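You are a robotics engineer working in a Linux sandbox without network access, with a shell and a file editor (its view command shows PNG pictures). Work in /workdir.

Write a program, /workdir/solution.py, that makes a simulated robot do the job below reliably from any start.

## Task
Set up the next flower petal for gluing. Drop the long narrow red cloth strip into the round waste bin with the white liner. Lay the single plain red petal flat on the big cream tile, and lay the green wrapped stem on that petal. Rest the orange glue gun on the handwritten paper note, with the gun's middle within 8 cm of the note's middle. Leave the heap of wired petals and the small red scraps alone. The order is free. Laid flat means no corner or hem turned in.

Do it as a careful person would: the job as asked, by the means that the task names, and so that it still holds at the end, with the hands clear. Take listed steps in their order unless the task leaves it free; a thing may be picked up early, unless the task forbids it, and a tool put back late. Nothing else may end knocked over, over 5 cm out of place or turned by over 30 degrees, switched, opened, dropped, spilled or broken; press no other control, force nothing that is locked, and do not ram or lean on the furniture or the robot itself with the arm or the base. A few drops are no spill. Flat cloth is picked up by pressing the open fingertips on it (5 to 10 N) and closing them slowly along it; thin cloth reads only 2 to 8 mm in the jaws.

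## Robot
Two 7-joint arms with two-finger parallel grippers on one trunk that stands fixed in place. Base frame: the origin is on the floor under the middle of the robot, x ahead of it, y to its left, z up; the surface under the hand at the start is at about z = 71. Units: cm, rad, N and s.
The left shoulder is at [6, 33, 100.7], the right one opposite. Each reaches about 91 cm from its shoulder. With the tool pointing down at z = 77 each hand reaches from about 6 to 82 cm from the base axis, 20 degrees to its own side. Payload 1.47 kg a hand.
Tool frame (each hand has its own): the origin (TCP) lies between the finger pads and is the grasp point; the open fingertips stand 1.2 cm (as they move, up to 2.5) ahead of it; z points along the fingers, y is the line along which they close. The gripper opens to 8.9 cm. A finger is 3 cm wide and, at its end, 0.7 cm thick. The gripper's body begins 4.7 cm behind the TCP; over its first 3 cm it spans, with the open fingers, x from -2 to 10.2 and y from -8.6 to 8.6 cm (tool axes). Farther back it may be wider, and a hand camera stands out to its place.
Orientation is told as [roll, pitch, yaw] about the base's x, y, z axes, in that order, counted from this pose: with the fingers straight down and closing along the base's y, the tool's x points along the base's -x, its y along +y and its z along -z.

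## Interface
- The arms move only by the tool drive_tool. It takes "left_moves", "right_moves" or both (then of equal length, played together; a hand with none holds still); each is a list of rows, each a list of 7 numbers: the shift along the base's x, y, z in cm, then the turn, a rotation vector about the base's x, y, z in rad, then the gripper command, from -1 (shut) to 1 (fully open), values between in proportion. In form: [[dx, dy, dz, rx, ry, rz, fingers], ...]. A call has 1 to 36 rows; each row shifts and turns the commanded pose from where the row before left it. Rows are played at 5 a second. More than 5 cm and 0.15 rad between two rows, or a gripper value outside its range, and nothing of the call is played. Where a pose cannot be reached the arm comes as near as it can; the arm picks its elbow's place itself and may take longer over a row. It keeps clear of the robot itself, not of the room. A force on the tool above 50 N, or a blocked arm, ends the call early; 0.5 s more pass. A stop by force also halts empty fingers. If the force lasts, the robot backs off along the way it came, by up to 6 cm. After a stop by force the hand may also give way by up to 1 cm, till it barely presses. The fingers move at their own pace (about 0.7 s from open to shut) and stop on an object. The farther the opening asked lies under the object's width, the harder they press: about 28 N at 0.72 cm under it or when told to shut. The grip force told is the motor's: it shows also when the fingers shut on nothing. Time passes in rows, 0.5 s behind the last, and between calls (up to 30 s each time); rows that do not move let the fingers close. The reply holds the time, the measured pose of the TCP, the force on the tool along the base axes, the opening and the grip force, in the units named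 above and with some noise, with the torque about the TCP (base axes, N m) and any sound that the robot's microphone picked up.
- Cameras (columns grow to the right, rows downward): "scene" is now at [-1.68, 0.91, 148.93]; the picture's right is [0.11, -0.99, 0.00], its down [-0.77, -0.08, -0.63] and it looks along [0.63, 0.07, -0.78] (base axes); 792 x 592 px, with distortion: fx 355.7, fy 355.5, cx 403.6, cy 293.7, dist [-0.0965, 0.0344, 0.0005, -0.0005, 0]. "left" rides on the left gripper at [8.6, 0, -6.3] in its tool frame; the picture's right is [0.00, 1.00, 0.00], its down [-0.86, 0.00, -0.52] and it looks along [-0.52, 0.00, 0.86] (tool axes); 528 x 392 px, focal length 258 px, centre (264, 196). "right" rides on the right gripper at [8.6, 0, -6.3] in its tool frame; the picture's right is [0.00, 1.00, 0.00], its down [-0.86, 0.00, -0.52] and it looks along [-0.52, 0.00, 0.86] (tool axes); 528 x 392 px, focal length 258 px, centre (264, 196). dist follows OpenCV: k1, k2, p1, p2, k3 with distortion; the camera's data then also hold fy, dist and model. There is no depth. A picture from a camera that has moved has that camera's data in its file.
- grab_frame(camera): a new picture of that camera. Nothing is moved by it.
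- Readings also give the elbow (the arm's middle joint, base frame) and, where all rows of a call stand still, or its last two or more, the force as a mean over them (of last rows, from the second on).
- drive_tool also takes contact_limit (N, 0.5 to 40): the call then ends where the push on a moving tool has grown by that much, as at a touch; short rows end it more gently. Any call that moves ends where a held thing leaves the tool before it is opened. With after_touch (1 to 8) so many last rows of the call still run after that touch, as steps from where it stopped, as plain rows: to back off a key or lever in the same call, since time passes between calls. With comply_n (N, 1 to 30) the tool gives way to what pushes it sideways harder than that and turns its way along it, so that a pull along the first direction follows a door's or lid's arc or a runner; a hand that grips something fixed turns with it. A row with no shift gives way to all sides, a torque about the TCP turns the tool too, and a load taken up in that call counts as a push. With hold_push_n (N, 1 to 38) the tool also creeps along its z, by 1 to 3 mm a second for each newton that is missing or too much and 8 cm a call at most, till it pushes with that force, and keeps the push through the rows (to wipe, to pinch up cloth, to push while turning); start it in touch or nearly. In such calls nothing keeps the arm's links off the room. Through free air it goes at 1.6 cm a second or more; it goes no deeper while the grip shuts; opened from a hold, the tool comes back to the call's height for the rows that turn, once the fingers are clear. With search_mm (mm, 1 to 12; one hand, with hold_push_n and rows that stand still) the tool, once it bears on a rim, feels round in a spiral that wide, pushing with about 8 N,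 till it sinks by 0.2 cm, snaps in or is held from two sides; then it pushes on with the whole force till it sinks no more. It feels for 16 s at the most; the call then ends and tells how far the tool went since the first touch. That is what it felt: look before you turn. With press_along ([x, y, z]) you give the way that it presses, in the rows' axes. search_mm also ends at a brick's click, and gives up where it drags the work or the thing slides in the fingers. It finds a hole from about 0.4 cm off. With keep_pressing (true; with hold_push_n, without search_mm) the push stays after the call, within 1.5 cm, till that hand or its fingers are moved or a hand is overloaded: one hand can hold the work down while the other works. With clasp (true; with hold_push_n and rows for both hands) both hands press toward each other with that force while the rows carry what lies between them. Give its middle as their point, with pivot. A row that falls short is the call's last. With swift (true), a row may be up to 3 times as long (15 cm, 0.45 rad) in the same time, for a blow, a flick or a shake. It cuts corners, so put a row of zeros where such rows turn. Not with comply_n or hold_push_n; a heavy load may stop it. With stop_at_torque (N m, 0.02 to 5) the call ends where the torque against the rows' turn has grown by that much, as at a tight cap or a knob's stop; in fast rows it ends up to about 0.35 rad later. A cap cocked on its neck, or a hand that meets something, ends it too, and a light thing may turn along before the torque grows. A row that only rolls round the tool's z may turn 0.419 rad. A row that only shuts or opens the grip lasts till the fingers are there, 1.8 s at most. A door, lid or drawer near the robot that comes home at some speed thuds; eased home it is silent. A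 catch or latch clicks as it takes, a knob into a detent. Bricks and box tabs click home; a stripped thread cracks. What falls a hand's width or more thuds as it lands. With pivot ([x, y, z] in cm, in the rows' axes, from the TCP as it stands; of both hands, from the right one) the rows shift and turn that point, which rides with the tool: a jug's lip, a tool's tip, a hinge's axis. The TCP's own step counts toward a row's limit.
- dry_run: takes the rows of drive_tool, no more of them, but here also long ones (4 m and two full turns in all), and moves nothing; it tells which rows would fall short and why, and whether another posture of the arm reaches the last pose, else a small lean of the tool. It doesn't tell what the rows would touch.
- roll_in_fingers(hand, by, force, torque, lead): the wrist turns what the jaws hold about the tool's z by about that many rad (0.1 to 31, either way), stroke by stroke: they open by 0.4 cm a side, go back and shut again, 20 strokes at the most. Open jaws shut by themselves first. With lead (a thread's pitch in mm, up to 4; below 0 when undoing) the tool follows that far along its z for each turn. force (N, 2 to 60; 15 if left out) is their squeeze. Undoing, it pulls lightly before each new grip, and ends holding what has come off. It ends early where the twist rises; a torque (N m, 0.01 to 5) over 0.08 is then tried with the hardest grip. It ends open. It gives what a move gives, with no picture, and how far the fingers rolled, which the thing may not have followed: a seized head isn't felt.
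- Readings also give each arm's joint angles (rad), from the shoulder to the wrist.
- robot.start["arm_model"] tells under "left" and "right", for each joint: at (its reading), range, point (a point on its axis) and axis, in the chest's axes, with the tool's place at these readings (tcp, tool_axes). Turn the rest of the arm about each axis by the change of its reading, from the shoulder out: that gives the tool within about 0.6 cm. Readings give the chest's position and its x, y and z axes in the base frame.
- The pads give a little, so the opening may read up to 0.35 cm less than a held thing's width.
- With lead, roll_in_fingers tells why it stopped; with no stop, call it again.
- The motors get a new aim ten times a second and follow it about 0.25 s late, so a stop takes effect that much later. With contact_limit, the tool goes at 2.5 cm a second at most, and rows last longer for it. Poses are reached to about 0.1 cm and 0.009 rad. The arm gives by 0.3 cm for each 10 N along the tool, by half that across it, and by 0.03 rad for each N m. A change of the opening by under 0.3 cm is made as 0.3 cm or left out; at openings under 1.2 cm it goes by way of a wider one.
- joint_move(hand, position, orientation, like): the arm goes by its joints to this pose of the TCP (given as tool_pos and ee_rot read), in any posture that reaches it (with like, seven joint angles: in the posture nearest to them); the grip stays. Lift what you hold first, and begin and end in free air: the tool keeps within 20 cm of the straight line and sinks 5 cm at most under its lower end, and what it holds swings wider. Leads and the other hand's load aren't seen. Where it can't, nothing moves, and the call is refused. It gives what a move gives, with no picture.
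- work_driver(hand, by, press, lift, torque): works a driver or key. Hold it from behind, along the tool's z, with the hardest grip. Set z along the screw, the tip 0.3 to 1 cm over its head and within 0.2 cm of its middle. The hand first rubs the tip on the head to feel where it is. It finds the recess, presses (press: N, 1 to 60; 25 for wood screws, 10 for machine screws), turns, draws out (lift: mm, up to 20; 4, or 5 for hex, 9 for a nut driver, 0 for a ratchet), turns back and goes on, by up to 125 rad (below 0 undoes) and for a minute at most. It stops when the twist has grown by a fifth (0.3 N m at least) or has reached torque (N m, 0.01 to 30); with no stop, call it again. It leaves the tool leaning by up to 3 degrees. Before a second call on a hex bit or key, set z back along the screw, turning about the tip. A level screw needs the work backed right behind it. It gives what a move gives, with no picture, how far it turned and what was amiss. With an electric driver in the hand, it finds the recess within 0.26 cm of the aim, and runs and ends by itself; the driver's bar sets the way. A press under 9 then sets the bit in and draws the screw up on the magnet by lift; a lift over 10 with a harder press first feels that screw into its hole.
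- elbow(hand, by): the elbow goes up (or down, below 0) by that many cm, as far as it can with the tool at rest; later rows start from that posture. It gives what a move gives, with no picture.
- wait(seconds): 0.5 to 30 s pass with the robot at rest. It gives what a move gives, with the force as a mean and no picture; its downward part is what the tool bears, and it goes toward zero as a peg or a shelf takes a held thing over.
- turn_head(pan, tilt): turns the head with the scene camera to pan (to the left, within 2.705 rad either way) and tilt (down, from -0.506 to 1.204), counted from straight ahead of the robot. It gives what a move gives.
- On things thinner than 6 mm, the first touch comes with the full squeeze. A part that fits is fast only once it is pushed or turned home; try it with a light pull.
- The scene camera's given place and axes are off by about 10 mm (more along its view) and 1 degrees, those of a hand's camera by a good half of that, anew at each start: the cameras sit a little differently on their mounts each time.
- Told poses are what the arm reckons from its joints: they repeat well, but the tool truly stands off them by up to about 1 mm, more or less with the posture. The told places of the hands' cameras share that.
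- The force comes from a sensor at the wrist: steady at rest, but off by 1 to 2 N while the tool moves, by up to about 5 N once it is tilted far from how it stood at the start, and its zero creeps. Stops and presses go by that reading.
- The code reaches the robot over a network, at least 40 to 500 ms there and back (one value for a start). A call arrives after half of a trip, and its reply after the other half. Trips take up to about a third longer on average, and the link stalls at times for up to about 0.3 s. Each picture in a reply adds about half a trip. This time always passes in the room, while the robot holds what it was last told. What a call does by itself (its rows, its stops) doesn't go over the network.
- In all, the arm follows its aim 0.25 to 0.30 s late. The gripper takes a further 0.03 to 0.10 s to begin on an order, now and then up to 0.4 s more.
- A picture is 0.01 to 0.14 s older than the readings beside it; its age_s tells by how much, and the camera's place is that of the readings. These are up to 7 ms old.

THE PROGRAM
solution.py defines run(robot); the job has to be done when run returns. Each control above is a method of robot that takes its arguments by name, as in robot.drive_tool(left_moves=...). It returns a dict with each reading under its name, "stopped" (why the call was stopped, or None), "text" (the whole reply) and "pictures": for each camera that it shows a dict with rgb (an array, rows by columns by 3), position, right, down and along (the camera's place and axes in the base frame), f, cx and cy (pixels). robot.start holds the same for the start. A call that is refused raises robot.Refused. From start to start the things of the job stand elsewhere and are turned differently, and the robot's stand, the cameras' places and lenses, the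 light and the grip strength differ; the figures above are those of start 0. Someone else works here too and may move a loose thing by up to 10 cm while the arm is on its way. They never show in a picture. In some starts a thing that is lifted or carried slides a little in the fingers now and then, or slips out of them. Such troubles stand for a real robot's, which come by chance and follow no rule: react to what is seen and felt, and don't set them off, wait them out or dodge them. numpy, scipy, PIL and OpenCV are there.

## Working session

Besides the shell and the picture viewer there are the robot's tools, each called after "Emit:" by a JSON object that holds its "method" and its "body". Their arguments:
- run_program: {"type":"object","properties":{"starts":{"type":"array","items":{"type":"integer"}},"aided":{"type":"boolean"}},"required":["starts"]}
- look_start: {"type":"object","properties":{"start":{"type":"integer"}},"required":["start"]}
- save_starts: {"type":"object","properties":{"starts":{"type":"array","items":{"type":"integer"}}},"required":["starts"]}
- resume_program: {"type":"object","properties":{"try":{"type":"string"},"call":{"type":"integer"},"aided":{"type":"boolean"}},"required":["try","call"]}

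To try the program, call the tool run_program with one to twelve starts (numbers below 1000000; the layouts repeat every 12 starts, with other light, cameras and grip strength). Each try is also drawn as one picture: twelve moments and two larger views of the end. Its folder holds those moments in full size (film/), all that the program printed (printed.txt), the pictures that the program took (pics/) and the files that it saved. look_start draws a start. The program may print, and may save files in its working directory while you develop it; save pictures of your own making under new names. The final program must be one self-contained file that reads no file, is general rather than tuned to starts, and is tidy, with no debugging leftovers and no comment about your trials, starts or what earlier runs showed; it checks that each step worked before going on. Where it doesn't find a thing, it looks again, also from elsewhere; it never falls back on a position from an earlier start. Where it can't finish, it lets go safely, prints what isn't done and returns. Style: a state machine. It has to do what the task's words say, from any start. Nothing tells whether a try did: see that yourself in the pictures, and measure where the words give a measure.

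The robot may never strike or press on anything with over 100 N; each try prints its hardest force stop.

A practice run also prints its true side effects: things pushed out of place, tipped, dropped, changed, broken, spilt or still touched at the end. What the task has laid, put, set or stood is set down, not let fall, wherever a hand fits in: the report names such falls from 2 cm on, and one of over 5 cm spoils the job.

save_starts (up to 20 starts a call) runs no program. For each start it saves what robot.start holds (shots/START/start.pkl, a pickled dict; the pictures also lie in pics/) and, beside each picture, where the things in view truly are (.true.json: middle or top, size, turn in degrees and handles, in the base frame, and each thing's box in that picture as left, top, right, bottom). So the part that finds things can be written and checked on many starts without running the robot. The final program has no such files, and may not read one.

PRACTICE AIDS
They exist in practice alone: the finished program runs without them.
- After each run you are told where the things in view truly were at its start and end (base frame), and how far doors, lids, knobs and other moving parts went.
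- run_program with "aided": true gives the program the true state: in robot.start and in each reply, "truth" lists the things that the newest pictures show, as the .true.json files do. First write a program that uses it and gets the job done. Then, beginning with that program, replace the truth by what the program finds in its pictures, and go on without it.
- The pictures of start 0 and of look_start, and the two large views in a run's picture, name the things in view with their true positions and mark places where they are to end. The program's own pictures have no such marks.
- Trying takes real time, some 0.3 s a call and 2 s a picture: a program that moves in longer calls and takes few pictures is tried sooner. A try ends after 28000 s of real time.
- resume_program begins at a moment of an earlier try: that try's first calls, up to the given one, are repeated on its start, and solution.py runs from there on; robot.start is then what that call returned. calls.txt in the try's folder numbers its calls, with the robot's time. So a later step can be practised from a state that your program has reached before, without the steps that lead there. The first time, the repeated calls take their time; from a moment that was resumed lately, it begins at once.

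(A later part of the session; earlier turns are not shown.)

View /workdir/tmp/m.png

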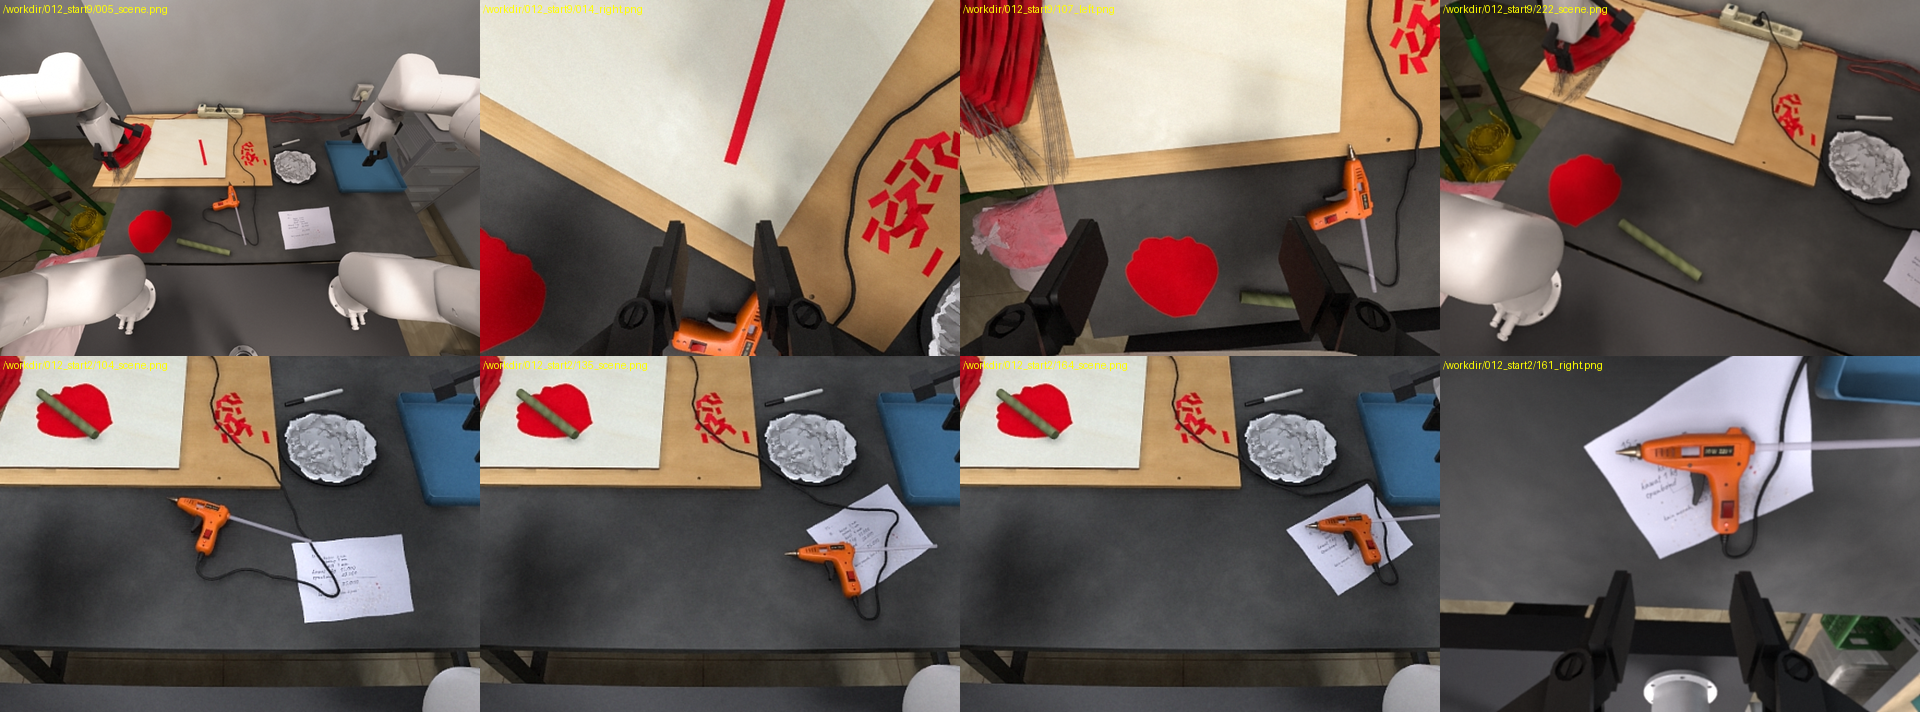

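```bash
cd /workdir && ls && wc -l src/*.py && cat src/a_head.py src/b_see.py
```

```text
build.sh
e1.py
e2.py
e3.py
e4.py
e5.py
ed.py
explib.py
kin.py
lg.sh
lint.py
mont.py
mont2.py
ortho_runs.py
per.py
pics
runs
shots
solution.py
src
start0
t2.py
t3.py
t4.py
t5.py
t6.py
t_mask.py
t_per.py
tmp
tools_sum.py
vis.py
  106 src/a_head.py
  256 src/b_see.py
  197 src/c_arm.py
  457 src/d_job.py
   55 src/z_dev.py
   16 src/z_x1.py
 1087 total
"""Set up the next flower petal for gluing.

A state machine surveys the bench with the head camera, picks the first step that is
not done, aims with a hand camera, does the step, checks it and surveys again.
The order is strip, petal, stem, glue gun. Units are cm, rad and N, in the base frame.
"""
import itertools
from collections import Counter, namedtuple

import cv2
import numpy as np
from scipy import ndimage, optimize
from scipy.spatial.transform import Rotation

# The robot.
SHOULDER = np.array([6.0, 33.0])    # the left one; the right one is opposite
UPRIGHT_REACH = 70.0                # from a shoulder, with the fingers straight down
LEANING_REACH = 84.0
PLATFORM_X = 16.0                   # front edge of the plate that the arms stand on
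PLATFORM_Z = 74.0
FULL_OPENING = 8.88
FINGER_WIDTH = 3.0
PARKED_JOINTS = [-0.1, -0.4, 0.0, 2.27, 0.0, 1.26, -1.68]

# The bench.
BENCH_CORNERS = (14, -62), (108, 62)
TABLE_Z = 71.0
TILE_Z = 72.7
CLEAR_Z = 88.0                      # a hand at this height is clear of everything
TILE_SIDE = 40.0
BIN_RADIUS = 10.6
LINER_RADIUS = 9.5
BIN_MOUTH_RADIUS = 7.5

# The things, each in its own axes about its middle.
STEM_LENGTH = 19.5
STEM_WIDTH = 2.1
PETAL_OUTLINE = [                   # x runs to the scalloped edge
    (0.3, -8.2), (-2.8, -7.2), (-8.8, -3.2), (-9.0, 0.9), (-7.4, 3.4), (-4.3, 6.3), (-1.2, 7.9),
    (1.7, 8.4), (2.8, 8.1), (4.2, 6.8), (7.6, 4.5), (8.1, 3.3), (8.1, 0.0), (7.3, -1.6),
    (7.9, -3.6), (6.3, -4.8), (5.5, -6.6), (3.4, -7.8)]
PETAL_GRIP = (3.5, 0.0)
GUN_OUTLINE = [                     # the orange shell; x runs along the barrel to the nozzle
    (-5.8, 4.0), (-5.3, 4.45), (-3.3, 4.45), (-2.75, 4.0), (-2.7, -0.8), (-2.1, -2.2),
    (0.5, -2.7), (3.7, -3.6), (3.7, -5.1), (0.5, -5.7), (-6.2, -5.7), (-6.2, -3.1),
    (-5.45, -1.7)]
GUN_STICK = [(x, -4.25) for x in np.linspace(-23.3, -6.2, 12)]
GUN_GRIP = (-4.3, 3.3)              # low on the handle, away from the trigger and the switch
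GUN_THICKNESS = 2.6
HANDLE_WIDTH = 3.0

STEPS = {
    "strip": "drop the strip into the bin",
    "petal": "lay the petal flat on the tile",
    "stem": "lay the stem on the petal",
    "gun": "rest the glue gun on the note",
}
ATTEMPTS_PER_STEP = 6
MOST_SETBACKS = 25


class Setback(Exception):
    """Something went wrong that a fresh look and another attempt may mend."""


# ---------------------------------------------------------------- geometry

def heading(angle):
    return np.array([np.cos(angle), np.sin(angle)])


def bearing(vector):
    return float(np.arctan2(vector[1], vector[0]))


def turned(points, angle):
    cos, sin = np.cos(angle), np.sin(angle)
    return np.asarray(points, float) @ np.array([[cos, sin], [-sin, cos]])


def wrapped(angle, period=2 * np.pi):
    return (angle + period / 2) % period - period / 2


def distance(a, b):
    return np.linalg.norm(np.subtract(a, b), axis=-1)


def rectangle(length, width):
    return np.array([(-1, -1), (1, -1), (1, 1), (-1, 1)]) * (length / 2, width / 2)


def circle(radius, count):
    return radius * heading(np.arange(count) * 2 * np.pi / count).T


class Place(namedtuple("Place", "xy turn match", defaults=(1.0,))):
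    """Where a thing lies, and how well it matched there."""

    def to_base(self, points):
        return self.xy + turned(points, self.turn)

    def to_own(self, points):
        return turned(np.subtract(points, self.xy), -self.turn)


# ---------------------------------------------------------------- seeing

def project(picture, points):
    """Columns and rows at which a picture shows points; those behind it fall outside."""
    offset = points - picture["position"]
    depth = np.maximum(offset @ picture["along"], 0.1)
    x = np.clip(offset @ picture["right"] / depth, -4, 4)
    y = np.clip(offset @ picture["down"] / depth, -4, 4)
    if picture.get("dist") is not None:
        k1, k2, p1, p2, k3 = picture["dist"]
        r2 = x * x + y * y
        radial = 1 + r2 * (k1 + r2 * (k2 + r2 * k3))
        x, y = (x * radial + 2 * p1 * x * y + p2 * (r2 + 2 * x * x),
                y * radial + p1 * (r2 + 2 * y * y) + 2 * p2 * x * y)
    return picture["cx"] + picture["f"] * x, picture["cy"] + picture.get("fy", picture["f"]) * y


def white_balanced(rgb):
    """The picture smoothed a little, and with its greyish parts made truly grey."""
    image = cv2.GaussianBlur(np.asarray(rgb, np.float32), (0, 0), 0.6)
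    sample = image[::3, ::3].reshape(-1, 3)
    top = sample.max(axis=1)
    greyish = sample[(top > 40) & (top < 245) & (sample.min(axis=1) > 0.75 * top)]
    if len(greyish) > 200:
        image /= np.median(greyish / greyish.mean(axis=1, keepdims=True), axis=0)
    return image


class TopView:
    """A picture redrawn as a map of the plane at height z, with masks for the colours."""

    def __init__(self, picture, low, high, z, scale):
        self.picture, self.low, self.high, self.z, self.scale = picture, low, high, z, scale
        x, y = np.meshgrid(*(np.arange(a, b, 1 / scale) for a, b in zip(low, high)))
        self.grid = np.dstack([x, y])
        maps = [m.astype(np.float32) for m in project(picture, np.dstack([x, y, z + 0 * x]))]
        visible = picture.get("visible", np.ones(picture["rgb"].shape[:2], np.float32))
        self.seen = cv2.remap(visible, *maps, cv2.INTER_LINEAR) > 0.99
        self.rgb = cv2.remap(white_balanced(picture["rgb"]), *maps, cv2.INTER_LINEAR,
                             borderMode=cv2.BORDER_REPLICATE)
        r, g, b = np.moveaxis(self.rgb + 4, 2, 0)
        least, most = self.rgb.min(axis=2) + 4, self.rgb.max(axis=2) + 4
        white = np.percentile(least[self.seen], 98) if self.seen.any() else 255
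        hue = (g - b) / np.maximum(r - b, 1)    # 0 for red, 1 for yellow
        self.red = self.seen & (g < 0.55 * r) & (hue < 0.14) & (r > 50)
        self.orange = self.seen & (b < 0.66 * r) & (hue > 0.18) & (hue < 0.48) & (r > 80)
        self.green = self.seen & (g > 0.97 * r) & (g < 1.35 * r) & (b < 0.85 * g) & (g > 35)
        self.coloured = self.seen & (least < 0.76 * most)
        self.pale = self.seen & ~self.coloured & (least > 0.58 * white)
        blend = self.coloured & ~self.red & self.grown(self.red, 0.8)
        self.green |= blend & self.grown(self.green, 0.6)       # red bleeds into its neighbours

    def renewed(self, picture):
        """The same map drawn from another picture."""
        return TopView(picture, self.low, self.high, self.z, self.scale)

    def disc(self, radius):
        size = 2 * int(round(radius * self.scale)) + 1
        return cv2.getStructuringElement(cv2.MORPH_ELLIPSE, (size, size))

    def grown(self, mask, radius):
        return cv2.dilate(mask.astype(np.uint8), self.disc(radius)) > 0

    def closed(self, mask, radius):
        return ~self.grown(~self.grown(mask, radius), radius)

    def opened(self, mask, radius):
        return ~self.closed(~mask, radius)

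    def area(self, mask):
        return mask.sum() / self.scale ** 2

    def depth_in(self, mask):
        """How far each point lies inside a mask."""
        return cv2.distanceTransform(mask.astype(np.uint8), cv2.DIST_L2, 5) / self.scale

    def polygon(self, corners):
        pixels = np.round((corners - self.low) * self.scale).astype(np.int32)
        return cv2.fillPoly(np.zeros(self.seen.shape, np.uint8), [pixels], 1) > 0

    def sample(self, layer, points):
        """The values of a layer of this map at points of the base frame."""
        pixels = (np.asarray(points) - self.low) * self.scale
        return ndimage.map_coordinates(np.asarray(layer, np.float32),
                                       [pixels[..., 1], pixels[..., 0]], order=1)

    def cord(self):
        """Thin grey lines that are darker than what lies on both sides of them."""
        grey = cv2.GaussianBlur(self.rgb.max(axis=2), (0, 0), 0.12 * self.scale)
        beside = cv2.morphologyEx(grey, cv2.MORPH_CLOSE, self.disc(0.8))
        return self.seen & (grey < 0.75 * beside - 3)


class Shape:
    """An outline that is sought as a band of one colour with other colours around it."""

    SEARCH_SCALE = 4

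    def __init__(self, outline, band, period, step):
        self.outline = np.array(outline, float)
        self.turns = np.arange(0, period - 1e-6, step)
        self.radius = int(np.ceil(distance(self.outline, 0).max() + band))
        axis = np.arange(-self.radius, self.radius, 0.25) + 0.125
        points = np.dstack(np.meshgrid(axis, axis)).reshape(-1, 2)
        contour = self.outline.astype(np.float32)
        depth = np.array([cv2.pointPolygonTest(contour, tuple(p), True) for p in points])
        near = np.abs(depth) < band
        inside = depth[near] > 0
        self.points = points[near]
        self.weights = np.where(inside, 0.5 / inside.sum(), -0.5 / (~inside).sum())

    def kernel(self, turn):
        half = self.radius * self.SEARCH_SCALE
        pixels = np.round(turned(self.points, turn) * self.SEARCH_SCALE).astype(int) + half
        kernel = np.zeros((2 * half + 1, 2 * half + 1), np.float32)
        np.add.at(kernel, (pixels[:, 1], pixels[:, 0]), self.weights)
        return kernel

    def search(self, view, evidence):
        """The best [x, y, turn] on a coarse grid."""
        stride = view.scale // self.SEARCH_SCALE
        coarse = evidence[::stride, ::stride]
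        found = []
        for turn in self.turns:
            scores = cv2.filter2D(coarse, -1, self.kernel(turn), borderType=cv2.BORDER_CONSTANT)
            _, score, _, pixel = cv2.minMaxLoc(scores)
            found.append((score, *(view.low + np.array(pixel) / self.SEARCH_SCALE), turn))
        return np.array(max(found)[1:])

    def fit(self, view, mask, least_match, unknown=False):
        """The best place for the outline on a mask, or None; unknown parts count neither way."""
        known = view.seen & ~np.asarray(unknown)
        sharp = np.float32(known * (2.0 * mask - 1))
        soft = cv2.GaussianBlur(sharp, (0, 0), 0.2 * view.scale)

        def points_at(pose):
            return pose[:2] + turned(self.points, pose[2])

        first = self.search(view, soft)
        simplex = first + np.vstack([np.zeros(3), np.diag([0.4, 0.4, 0.04])])
        pose = optimize.minimize(lambda p: -self.weights @ view.sample(soft, points_at(p)), first,
                                 method="Nelder-Mead",
                                 options={"initial_simplex": simplex, "xatol": 0.003}).x
        known_share = np.abs(self.weights) @ view.sample(known, points_at(pose))
        match = self.weights @ view.sample(sharp, points_at(pose)) / max(known_share, 0.4)
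        return Place(pose[:2], wrapped(pose[2]), match) if match >= least_match else None


GUN = Shape(GUN_OUTLINE, 1.2, 2 * np.pi, 0.12)
PETAL = Shape(PETAL_OUTLINE, 1.2, 2 * np.pi, 0.15)
STEM = Shape(rectangle(STEM_LENGTH, STEM_WIDTH), 1.0, np.pi, 0.07)
NOTE = Shape(rectangle(20.0, 15.3), 1.8, np.pi, 0.1)
TILE = Shape(rectangle(TILE_SIDE, TILE_SIDE), 3.5, np.pi / 2, 0.08)
LINER = Shape(circle(LINER_RADIUS, 24), 2.5, 0.1, 0.1)

Patch = namedtuple("Patch", "mask points area length width")


def patches(view, mask):
    """The larger patches of a mask, bridged where a cord might cross them."""
    labels, count = ndimage.label(view.grown(mask, 0.5))
    for label in range(1, count + 1):
        own = mask & (labels == label)
        if view.area(own) > 7:
            points = view.grid[own]
            length = max(cv2.minAreaRect(points.astype(np.float32))[1])
            width = 2 * view.depth_in(view.closed(own, 0.5)).max()
            yield Patch(own, points, view.area(own), length, width)


def find_gun(view):
    return GUN.fit(view, ndimage.binary_fill_holes(view.closed(view.orange, 0.3)), 0.55)


def find_stem(view):
    return STEM.fit(view, view.green, 0.52, unknown=view.cord() & ~view.green)


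def find_tile(view):
    return TILE.fit(view, view.pale, 0.5, unknown=view.red | view.green)


def find_bin(view):
    """The bin: a pale disc that, unlike the note, has no corners."""
    return LINER.fit(view, view.closed(view.opened(view.pale, 0.15), 1.2), 0.6)


def find_note(view):
    paper = view.opened(view.closed(view.pale, 0.4), 0.7)
    return NOTE.fit(view, paper, 0.58, unknown=view.grown(view.orange, 0.8))


def find_petal(view):
    """The plain petal, flat or not: a broad red patch that is too small for the heap."""
    stem = view.grown(view.green, 0.5)
    red = view.red | (stem & view.closed(view.red, 2.5))
    places = [PETAL.fit(view, patch.mask, 0.2, unknown=stem) for patch in patches(view, red)
              if 70 < patch.area < 290 and patch.width > 5]
    return max(filter(None, places), key=lambda place: place.match, default=None)


def find_whole_strip(view, mask):
    """The patch of a strip that lies stretched out, as no cluster of scraps does."""
    slim = [p for p in patches(view, mask) if 13 < p.length < 22 and p.width < 2.6]
    return min(slim, key=lambda patch: patch.area / patch.length ** 2, default=None)


def narrow_patches(view, mask):
    """Patches that could be the strip, also when it is bent or folded."""
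    return [p for p in patches(view, mask) if p.area < 36 and p.length > 5.5 and p.width < 4]


def grip_on_strip(patch, shoulder):
    """A place on the strip a little way in from its nearer end, turned along the strip."""
    ranges = distance(patch.points, shoulder)
    end = patch.points[ranges.argmin()]
    off_mark = np.abs(distance(patch.points, end) - min(3.8, patch.length / 2))
    seed = patch.points[(off_mark + 0.01 * ranges).argmin()]
    around = patch.points[distance(patch.points, seed) < 2.5]
    middle = around.mean(axis=0)
    return Place(middle, bearing(np.linalg.svd(around - middle, full_matrices=False)[2][0]))


def changed_share(before, after, colour, middle):
    """The share of a coloured thing near a point that is not where it was."""
    common = before.seen & after.seen & (distance(before.grid, middle) < 11)
    if colour != "green":
        common &= ~after.grown(after.green, 0.8)
    old, new = getattr(before, colour), getattr(after, colour)
    changed = (old & ~after.grown(new, 0.9)) | (new & ~before.grown(old, 0.9))
    return before.area(changed & common) / max(before.area(old & common), 4.0)


def petal_fault(view, petal):
    """What is amiss with the way the petal lies on the tile, or None."""
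    outline = view.polygon(petal.to_base(PETAL.outline))
    free = view.seen & ~view.grown(view.green, 1.0)
    if view.area(free & ~view.red & (view.depth_in(outline) > 0.8)) > 1.5:
        return "the petal does not lie flat"
    outside = view.depth_in(~(outline | view.red & view.grown(outline, 1.0)))
    margin = free & (outside > 0.4) & (outside < 1.0)
    on_wood, on_tile = view.area(margin & view.coloured), view.area(margin & view.pale)
    if on_wood > 0.1 * view.area(margin) or on_tile < 0.3 * view.area(margin):
        return "the petal is not wholly on the tile"
    return None


def cord_crossings(view, stem):
    """Where along the stem, counted from its middle, the cord lies across it."""
    along, across = np.meshgrid(np.arange(1 - STEM_LENGTH / 2, STEM_LENGTH / 2 - 1, 0.125),
                                np.arange(-0.5, 0.6, 0.25))
    points = stem.to_base(np.dstack([along, across]))
    dark = view.grown(view.cord() & ~view.green, 0.4)
    return along[0, view.sample(dark, points).min(axis=0) > 0.5]
```

```bash
cd /workdir && cat src/c_arm.py && cat src/z_dev.py && cat build.sh lg.sh
```

```text
# ---------------------------------------------------------------- moving

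def fingertip_lead(opening):
    """How far the fingertips stand ahead of the TCP."""
    return np.sqrt(5.5 ** 2 - (opening / 2 - 0.894) ** 2) - 3.0


def attitude(yaw, lean):
    """The hand's turn from pointing down; it leans about the line along which it closes."""
    return Rotation.from_euler("xyz", [0, lean, yaw])


def grip_command(opening):
    return float(np.clip(2 * opening / FULL_OPENING - 1, -1, 1))


class Arm:
    """One arm with its gripper and camera."""

    def __init__(self, robot, side):
        self.robot, self.side = robot, side
        self.sign = 1 if side == "left" else -1
        self.shoulder = SHOULDER * (1, self.sign)
        self.reply = robot.start
        self.yaw = self.reading("ee_rot")[2]    # counted on through whole turns
        self.opening = FULL_OPENING
        self.camera_shift = np.zeros(2)         # where the camera truly sits, in the hand's axes
        self.taken_at = None                    # position, yaw and lean at which its load was taken
        self.parked = False

    def reading(self, name):
        return np.array(self.reply[f"{self.side}_{name}"], float)

    @property
    def position(self):
        return self.reading("tool_pos")

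    @property
    def lean(self):
        return self.reading("ee_rot")[1]

    @property
    def gap(self):
        return float(self.reading("finger_gap"))

    def range_to(self, xy):
        return distance(xy, self.shoulder)

    def middle_yaw(self, xy):
        """The middle of the wrist's range there, with the camera on the far side."""
        return bearing(xy - self.shoulder) + self.sign * np.pi

    def yaw_across(self, xy, direction):
        """The handiest yaw at which the fingers close across a direction."""
        return self.middle_yaw(xy) + wrapped(direction - self.middle_yaw(xy), np.pi)

    def stance(self, place, reach=UPRIGHT_REACH):
        """Yaw and lean for closing across a place's turn, as nearly as the arm reaches it."""
        yaw, middle = self.yaw_across(place.xy, place.turn), self.middle_yaw(place.xy)
        beyond = self.range_to(place.xy) - reach
        if beyond <= 0:
            return yaw, 0.0
        return middle + np.clip(yaw - middle, -0.2, 0.2), min((beyond + 2) / 22, 0.8)

    def play(self, rows, **options):
        """Play rows; tells why they were stopped, if they were."""
        self.parked = False
        for first in range(0, len(rows), 20):
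            moves = [[float(value) for value in row] for row in rows[first:first + 20]]
            self.reply = self.robot.drive_tool(**{f"{self.side}_moves": moves}, **options)
            self.yaw += wrapped(self.reading("ee_rot")[2] - self.yaw)
            if self.reply["stopped"]:
                return self.reply["stopped"]
        return None

    def rows_to(self, goal, yaw, lean, pace):
        shift = np.asarray(goal) - self.position
        swing = np.hypot(yaw - self.yaw, lean - self.lean)
        count = int(np.ceil(max(np.linalg.norm(shift) / pace, swing / min(0.13, pace / 22), 1)))
        poses = [Rotation.from_euler("xyz", self.reading("ee_rot"))]
        poses += [attitude(*angles) for angles
                  in np.linspace((self.yaw, self.lean), (yaw, lean), count + 1)[1:]]
        return [[*shift / count, *(after * before.inv()).as_rotvec(), grip_command(self.opening)]
                for before, after in zip(poses, poses[1:])]

    def move(self, goal, yaw=None, lean=None, pace=4.0, **options):
        """Go straight to a pose, pace cm to a row; anything short of it is a setback."""
        yaw = self.yaw if yaw is None else yaw
        lean = self.lean if lean is None else lean
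        stopped = self.play(self.rows_to(goal, yaw, lean, pace), **options)
        if stopped or distance(self.position, goal) > 1.2 or abs(self.yaw - yaw) > 0.1:
            raise Setback(f"the {self.side} hand did not arrive ({stopped or 'out of reach'})")

    def rise_to(self, z, pace=2.0):
        """Go up; at full stretch the hand has to draw in as it does."""
        xy, climb = self.position[:2], z - self.position[2]
        stretch = self.range_to(xy) - UPRIGHT_REACH - 20 * self.lean
        if climb > 0.5:
            inward = np.clip(stretch + 1, 0, climb / 4) * heading(self.middle_yaw(xy))
            self.move([*xy + inward, z], pace=pace)

    def feel_down_to(self, z, pace=0.15):
        """Sink until something is touched; tells whether it was."""
        rows = self.rows_to([*self.position[:2], z], self.yaw, self.lean, 4.0)
        row = np.sum(rows, axis=0)
        count = int(np.ceil(abs(row[2]) / pace)) + 1
        return bool(self.play([[*row[:6] / count, rows[0][6]]] * count, contact_limit=3))

    def work_fingers(self, openings, push=None):
        """Take the fingers through some openings, if need be pressing down meanwhile."""
        options = {"hold_push_n": push, "press_along": [0, 0, -1]} if push else {}
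        self.opening = openings[-1]
        self.play([[0] * 6 + [grip_command(opening)] for opening in openings], **options)

    def park(self):
        """Wait high up at the side, out of the head camera's way."""
        if self.parked:
            return
        goal, yaw = [42.0, 37.0 * self.sign, 102.0], self.sign * np.pi / 2
        try:
            self.reply = self.robot.joint_move(hand=self.side, position=goal,
                                               orientation=[0, 0, yaw], like=PARKED_JOINTS)
            self.yaw = yaw
        except self.robot.Refused:
            self.move(goal, yaw, 0.0)
        self.parked = True

    def point_at(self, xy, z, yaw, lean=0.0, back=17.5):
        """Stand back from a point along the fingers, so that the camera has it well in view."""
        self.move([*xy, z] + attitude(yaw, lean).apply([0, 0, back]), yaw, lean)

    def picture(self):
        """A picture of the hand camera, with its place corrected and the fingers marked."""
        picture = dict(self.robot.grab_frame(camera=self.side)["pictures"][self.side])
        hand = Rotation.from_euler("xyz", self.reading("ee_rot"))
        picture["visible"] = np.ones(picture["rgb"].shape[:2], np.float32)
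        for side in (1, -1):
            box = itertools.product((-2.2, 2.2), (side * (self.gap / 2 - 0.6), side * 9.0),
                                    (4.0, -fingertip_lead(self.gap) - 0.5))
            pixels = np.column_stack(project(picture, self.position + hand.apply(list(box))))
            cv2.fillConvexPoly(picture["visible"], cv2.convexHull(pixels.astype(np.int32)), 0)
        picture["position"] = picture["position"] + hand.apply([*self.camera_shift, 0])
        return picture

    def look(self, xy, z, radius=22):
        return TopView(self.picture(), xy - radius, xy + radius, z, 8)

    def note_grasp(self):
        self.taken_at = self.position, self.yaw, self.lean

    def check_load(self, name, least=0.06, most=FULL_OPENING):
        if not least < self.gap < most:
            raise Setback(f"the {name} is not in the fingers")

    def pinch(self, xy, z, yaw, lean):
        """Press the open fingertips on cloth and close them slowly along it."""
        edge = FINGER_WIDTH / 2 if lean else 0.0
        goal = [*xy, z] - attitude(yaw, lean).apply([edge, 0, -fingertip_lead(self.opening)])
        self.move(goal + (0, 0, 1.2), yaw, lean, pace=1.0, contact_limit=8)
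        if not self.feel_down_to(goal[2] - 2.5):
            raise Setback("the fingers felt no surface under the cloth")
        self.work_fingers([self.opening] * 6, push=7)
        self.work_fingers([*np.arange(self.opening - 0.4, 1.1, -0.4), 0, 0, 0], push=7)
        self.note_grasp()

    def grasp(self, xy, z, width):
        """Come down round something rigid, with the fingertips at height z, and take it."""
        goal = z + fingertip_lead(width)
        self.move([*xy, goal + 3.0], lean=0.0, pace=1.0, contact_limit=6)
        if self.feel_down_to(goal, pace=0.3) and self.position[2] > goal + 0.6:
            raise Setback("the fingers came down on something")
        self.work_fingers([width + 0.9, width + 0.4, 0, 0])
        self.note_grasp()

    def set_down(self, lowest):
        """Lower the load until it bears, and only then let go."""
        self.feel_down_to(lowest)
        if self.gap < 1.2:      # opening under a light push smooths the pinched fold out
            self.work_fingers([0] * 5, push=4)
            self.work_fingers(np.arange(1.3, 4.5, 0.4), push=4)
        else:
            self.work_fingers([self.gap + step for step in (0.4, 0.8, 1.4, 2.0, 2.0)])
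        self.taken_at = None
        self.rise_to(self.position[2] + 3.0, pace=1.0)

    def put_back(self):
        """Return any load to where it was taken, and lift the open hand clear."""
        if self.taken_at is not None and self.gap > 0.06:
            (x, y, z), yaw, lean = self.taken_at
            self.move([x, y, max(self.position[2], z)], yaw, lean, pace=1.5, contact_limit=15)
            self.set_down(z - 1.0)
        self.taken_at = None
        self.rise_to(CLEAR_Z)
        if self.opening < 3.0:
            self.work_fingers([4.0])




# ---- development tracing (not part of the final program)
_LOG = open("log.txt", "w")
_TRUTH = {}
_NAMES = {"gun": "hot glue gun", "note": "handwritten note", "bin": "waste bin", "tile": "work tile", "petal": "plain petal", "stem": "wrapped flower stem", "strip": "cloth strip"}
_T = [0, 0]
def _log(*a):
    print(f"[{_T[1]:3d} {_T[0]:5.1f}]", *a, file=_LOG, flush=True)
def _r(x, n=1):
    return np.round(np.asarray(x, float), n).tolist()
class _Spy:
    def __init__(s, r):
        s._r = r; s.start = r.start; s.Refused = r.Refused
    def __getattr__(s, n):
        f = getattr(s._r, n)
        def call(**k):
            r = f(**k); _T[1] += 1; _T[0] = r.get("time", _T[0])
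            for t in r.get("truth") or []:
                old = _TRUTH.get(t["name"])
                if old and t["name"] in _NAMES.values() and distance(_c(old), _c(t)) > 1.0:
                    _log("   truth", t["name"], _r(_c(old)), "->", _r(_c(t)), t.get("yaw"), t.get("tilt"), t.get("lies_open"), t.get("top_z"))
                _TRUTH[t["name"]] = t
            if r.get("stopped") and k.get("contact_limit") != 3:
                _log("   STOP", r["stopped"][:150])
            return r
        return call
def _c(t):
    return np.array(t.get("centre", t.get("top")))
def _cmp(name, p):
    t = _TRUTH.get(_NAMES[name])
    if p is None: return f"{name}=None"
    return f"{name}={_r(p.xy)} {np.degrees(p.turn):.0f} m{p.match:.2f}" + (f" err{_r(p.xy - _c(t)[:2])}" if t else "")
def _wrap(owner, name, show):
    f = owner[name] if isinstance(owner, dict) else getattr(owner, name)
    def g(*a, **k):
        r = f(*a, **k); _log(name, show(r, *a)); return r
    g.__name__ = name
    owner.__setitem__(name, g) if isinstance(owner, dict) else setattr(owner, name, g)
_arm = lambda a: f"{a.side} p{_r(a.position)} yaw{a.yaw:.2f} lean{a.lean:.2f} gap{a.gap} gf{a.reading('grasp_force')} F{_r(a.reading('contact_force'))}"
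_wrap(Job, "survey", lambda r, j: str(sorted(j.done)) + " " + " ".join(f"{n}:{p.match:.2f}" for n, p in j.places.items()))
_wrap(Job, "sight", lambda r, j, arm, name, *a: _cmp(name, r[0]))
_wrap(Job, "aim_twice", lambda r, j, arm, name, *a: _cmp(name, r[0]) + f" shift{_r(arm.camera_shift, 2)}")
_wrap(globals(), "changed_share", lambda r, *a: f"{r:.3f}")
_wrap(globals(), "plan_gun", lambda r, g, n, room: f"{_r(r.xy)} off{_r(r.xy - n.xy)} swing{np.degrees(r.turn - g.turn):.0f} tip{_r(r.to_base(GUN_STICK[0]))}")
_wrap(globals(), "plan_petal", lambda r, a, t, room: f"{_r(r.xy)} turn{np.degrees(r.turn):.0f} margin{tile_margin(t, r.xy):.1f}")
_wrap(globals(), "plan_stem_grip", lambda r, c: f"{_r(r)} crossings{_r(c)}")
def _pf(r, view, petal):
    o = view.polygon(petal.to_base(PETAL.outline)); free = view.seen & ~view.grown(view.green, 1.0); d = view.depth_in(o); t = _TRUTH.get("plain petal", {})
    return f"{r} missing{[_r(view.area(free & ~view.red & (d > x))) for x in (.3, .5, .8)]} red{view.area(view.red & view.grown(o, 1)):.0f} true open {t.get('lies_open')} top {t.get('top_z')}"
_wrap(globals(), "petal_fault", _pf)
for _n in ("pinch", "grasp", "feel_down_to", "check_load"):
    _wrap(Arm, _n, lambda r, a, *x: f"{r} " + _arm(a))
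def run(robot):
    Job(_Spy(robot)).run()
#!/bin/sh
# build.sh [dev]  -> solution.py (dev adds the tracing wrapper)
cd /workdir
cat src/a_head.py src/b_see.py src/c_arm.py src/d_job.py > per.py
cp per.py solution.py
python3 lint.py solution.py
[ -n "$1" ] && cat src/z_$1.py >> solution.py
exit 0
#!/bin/sh
# lg.sh run-glob [grep-pattern] : compact log
for d in /workdir/runs/$1; do echo "== $d"; grep "${2:-STOP\|plan_\|aim_twice\|fault\|changed_share 0.[1-9]\|changed_share 0.0[4-9]\|truth h\|truth wr\|pinch}" $d/log.txt | sed 's/ None//g; s/wrapped flower //; s/hot glue //; s/handwritten //; s/   truth/ T/; s/, /,/g; s/^\[ *\([0-9]*\) *[0-9.]*\]/\1/' | cut -c1-150; done
```

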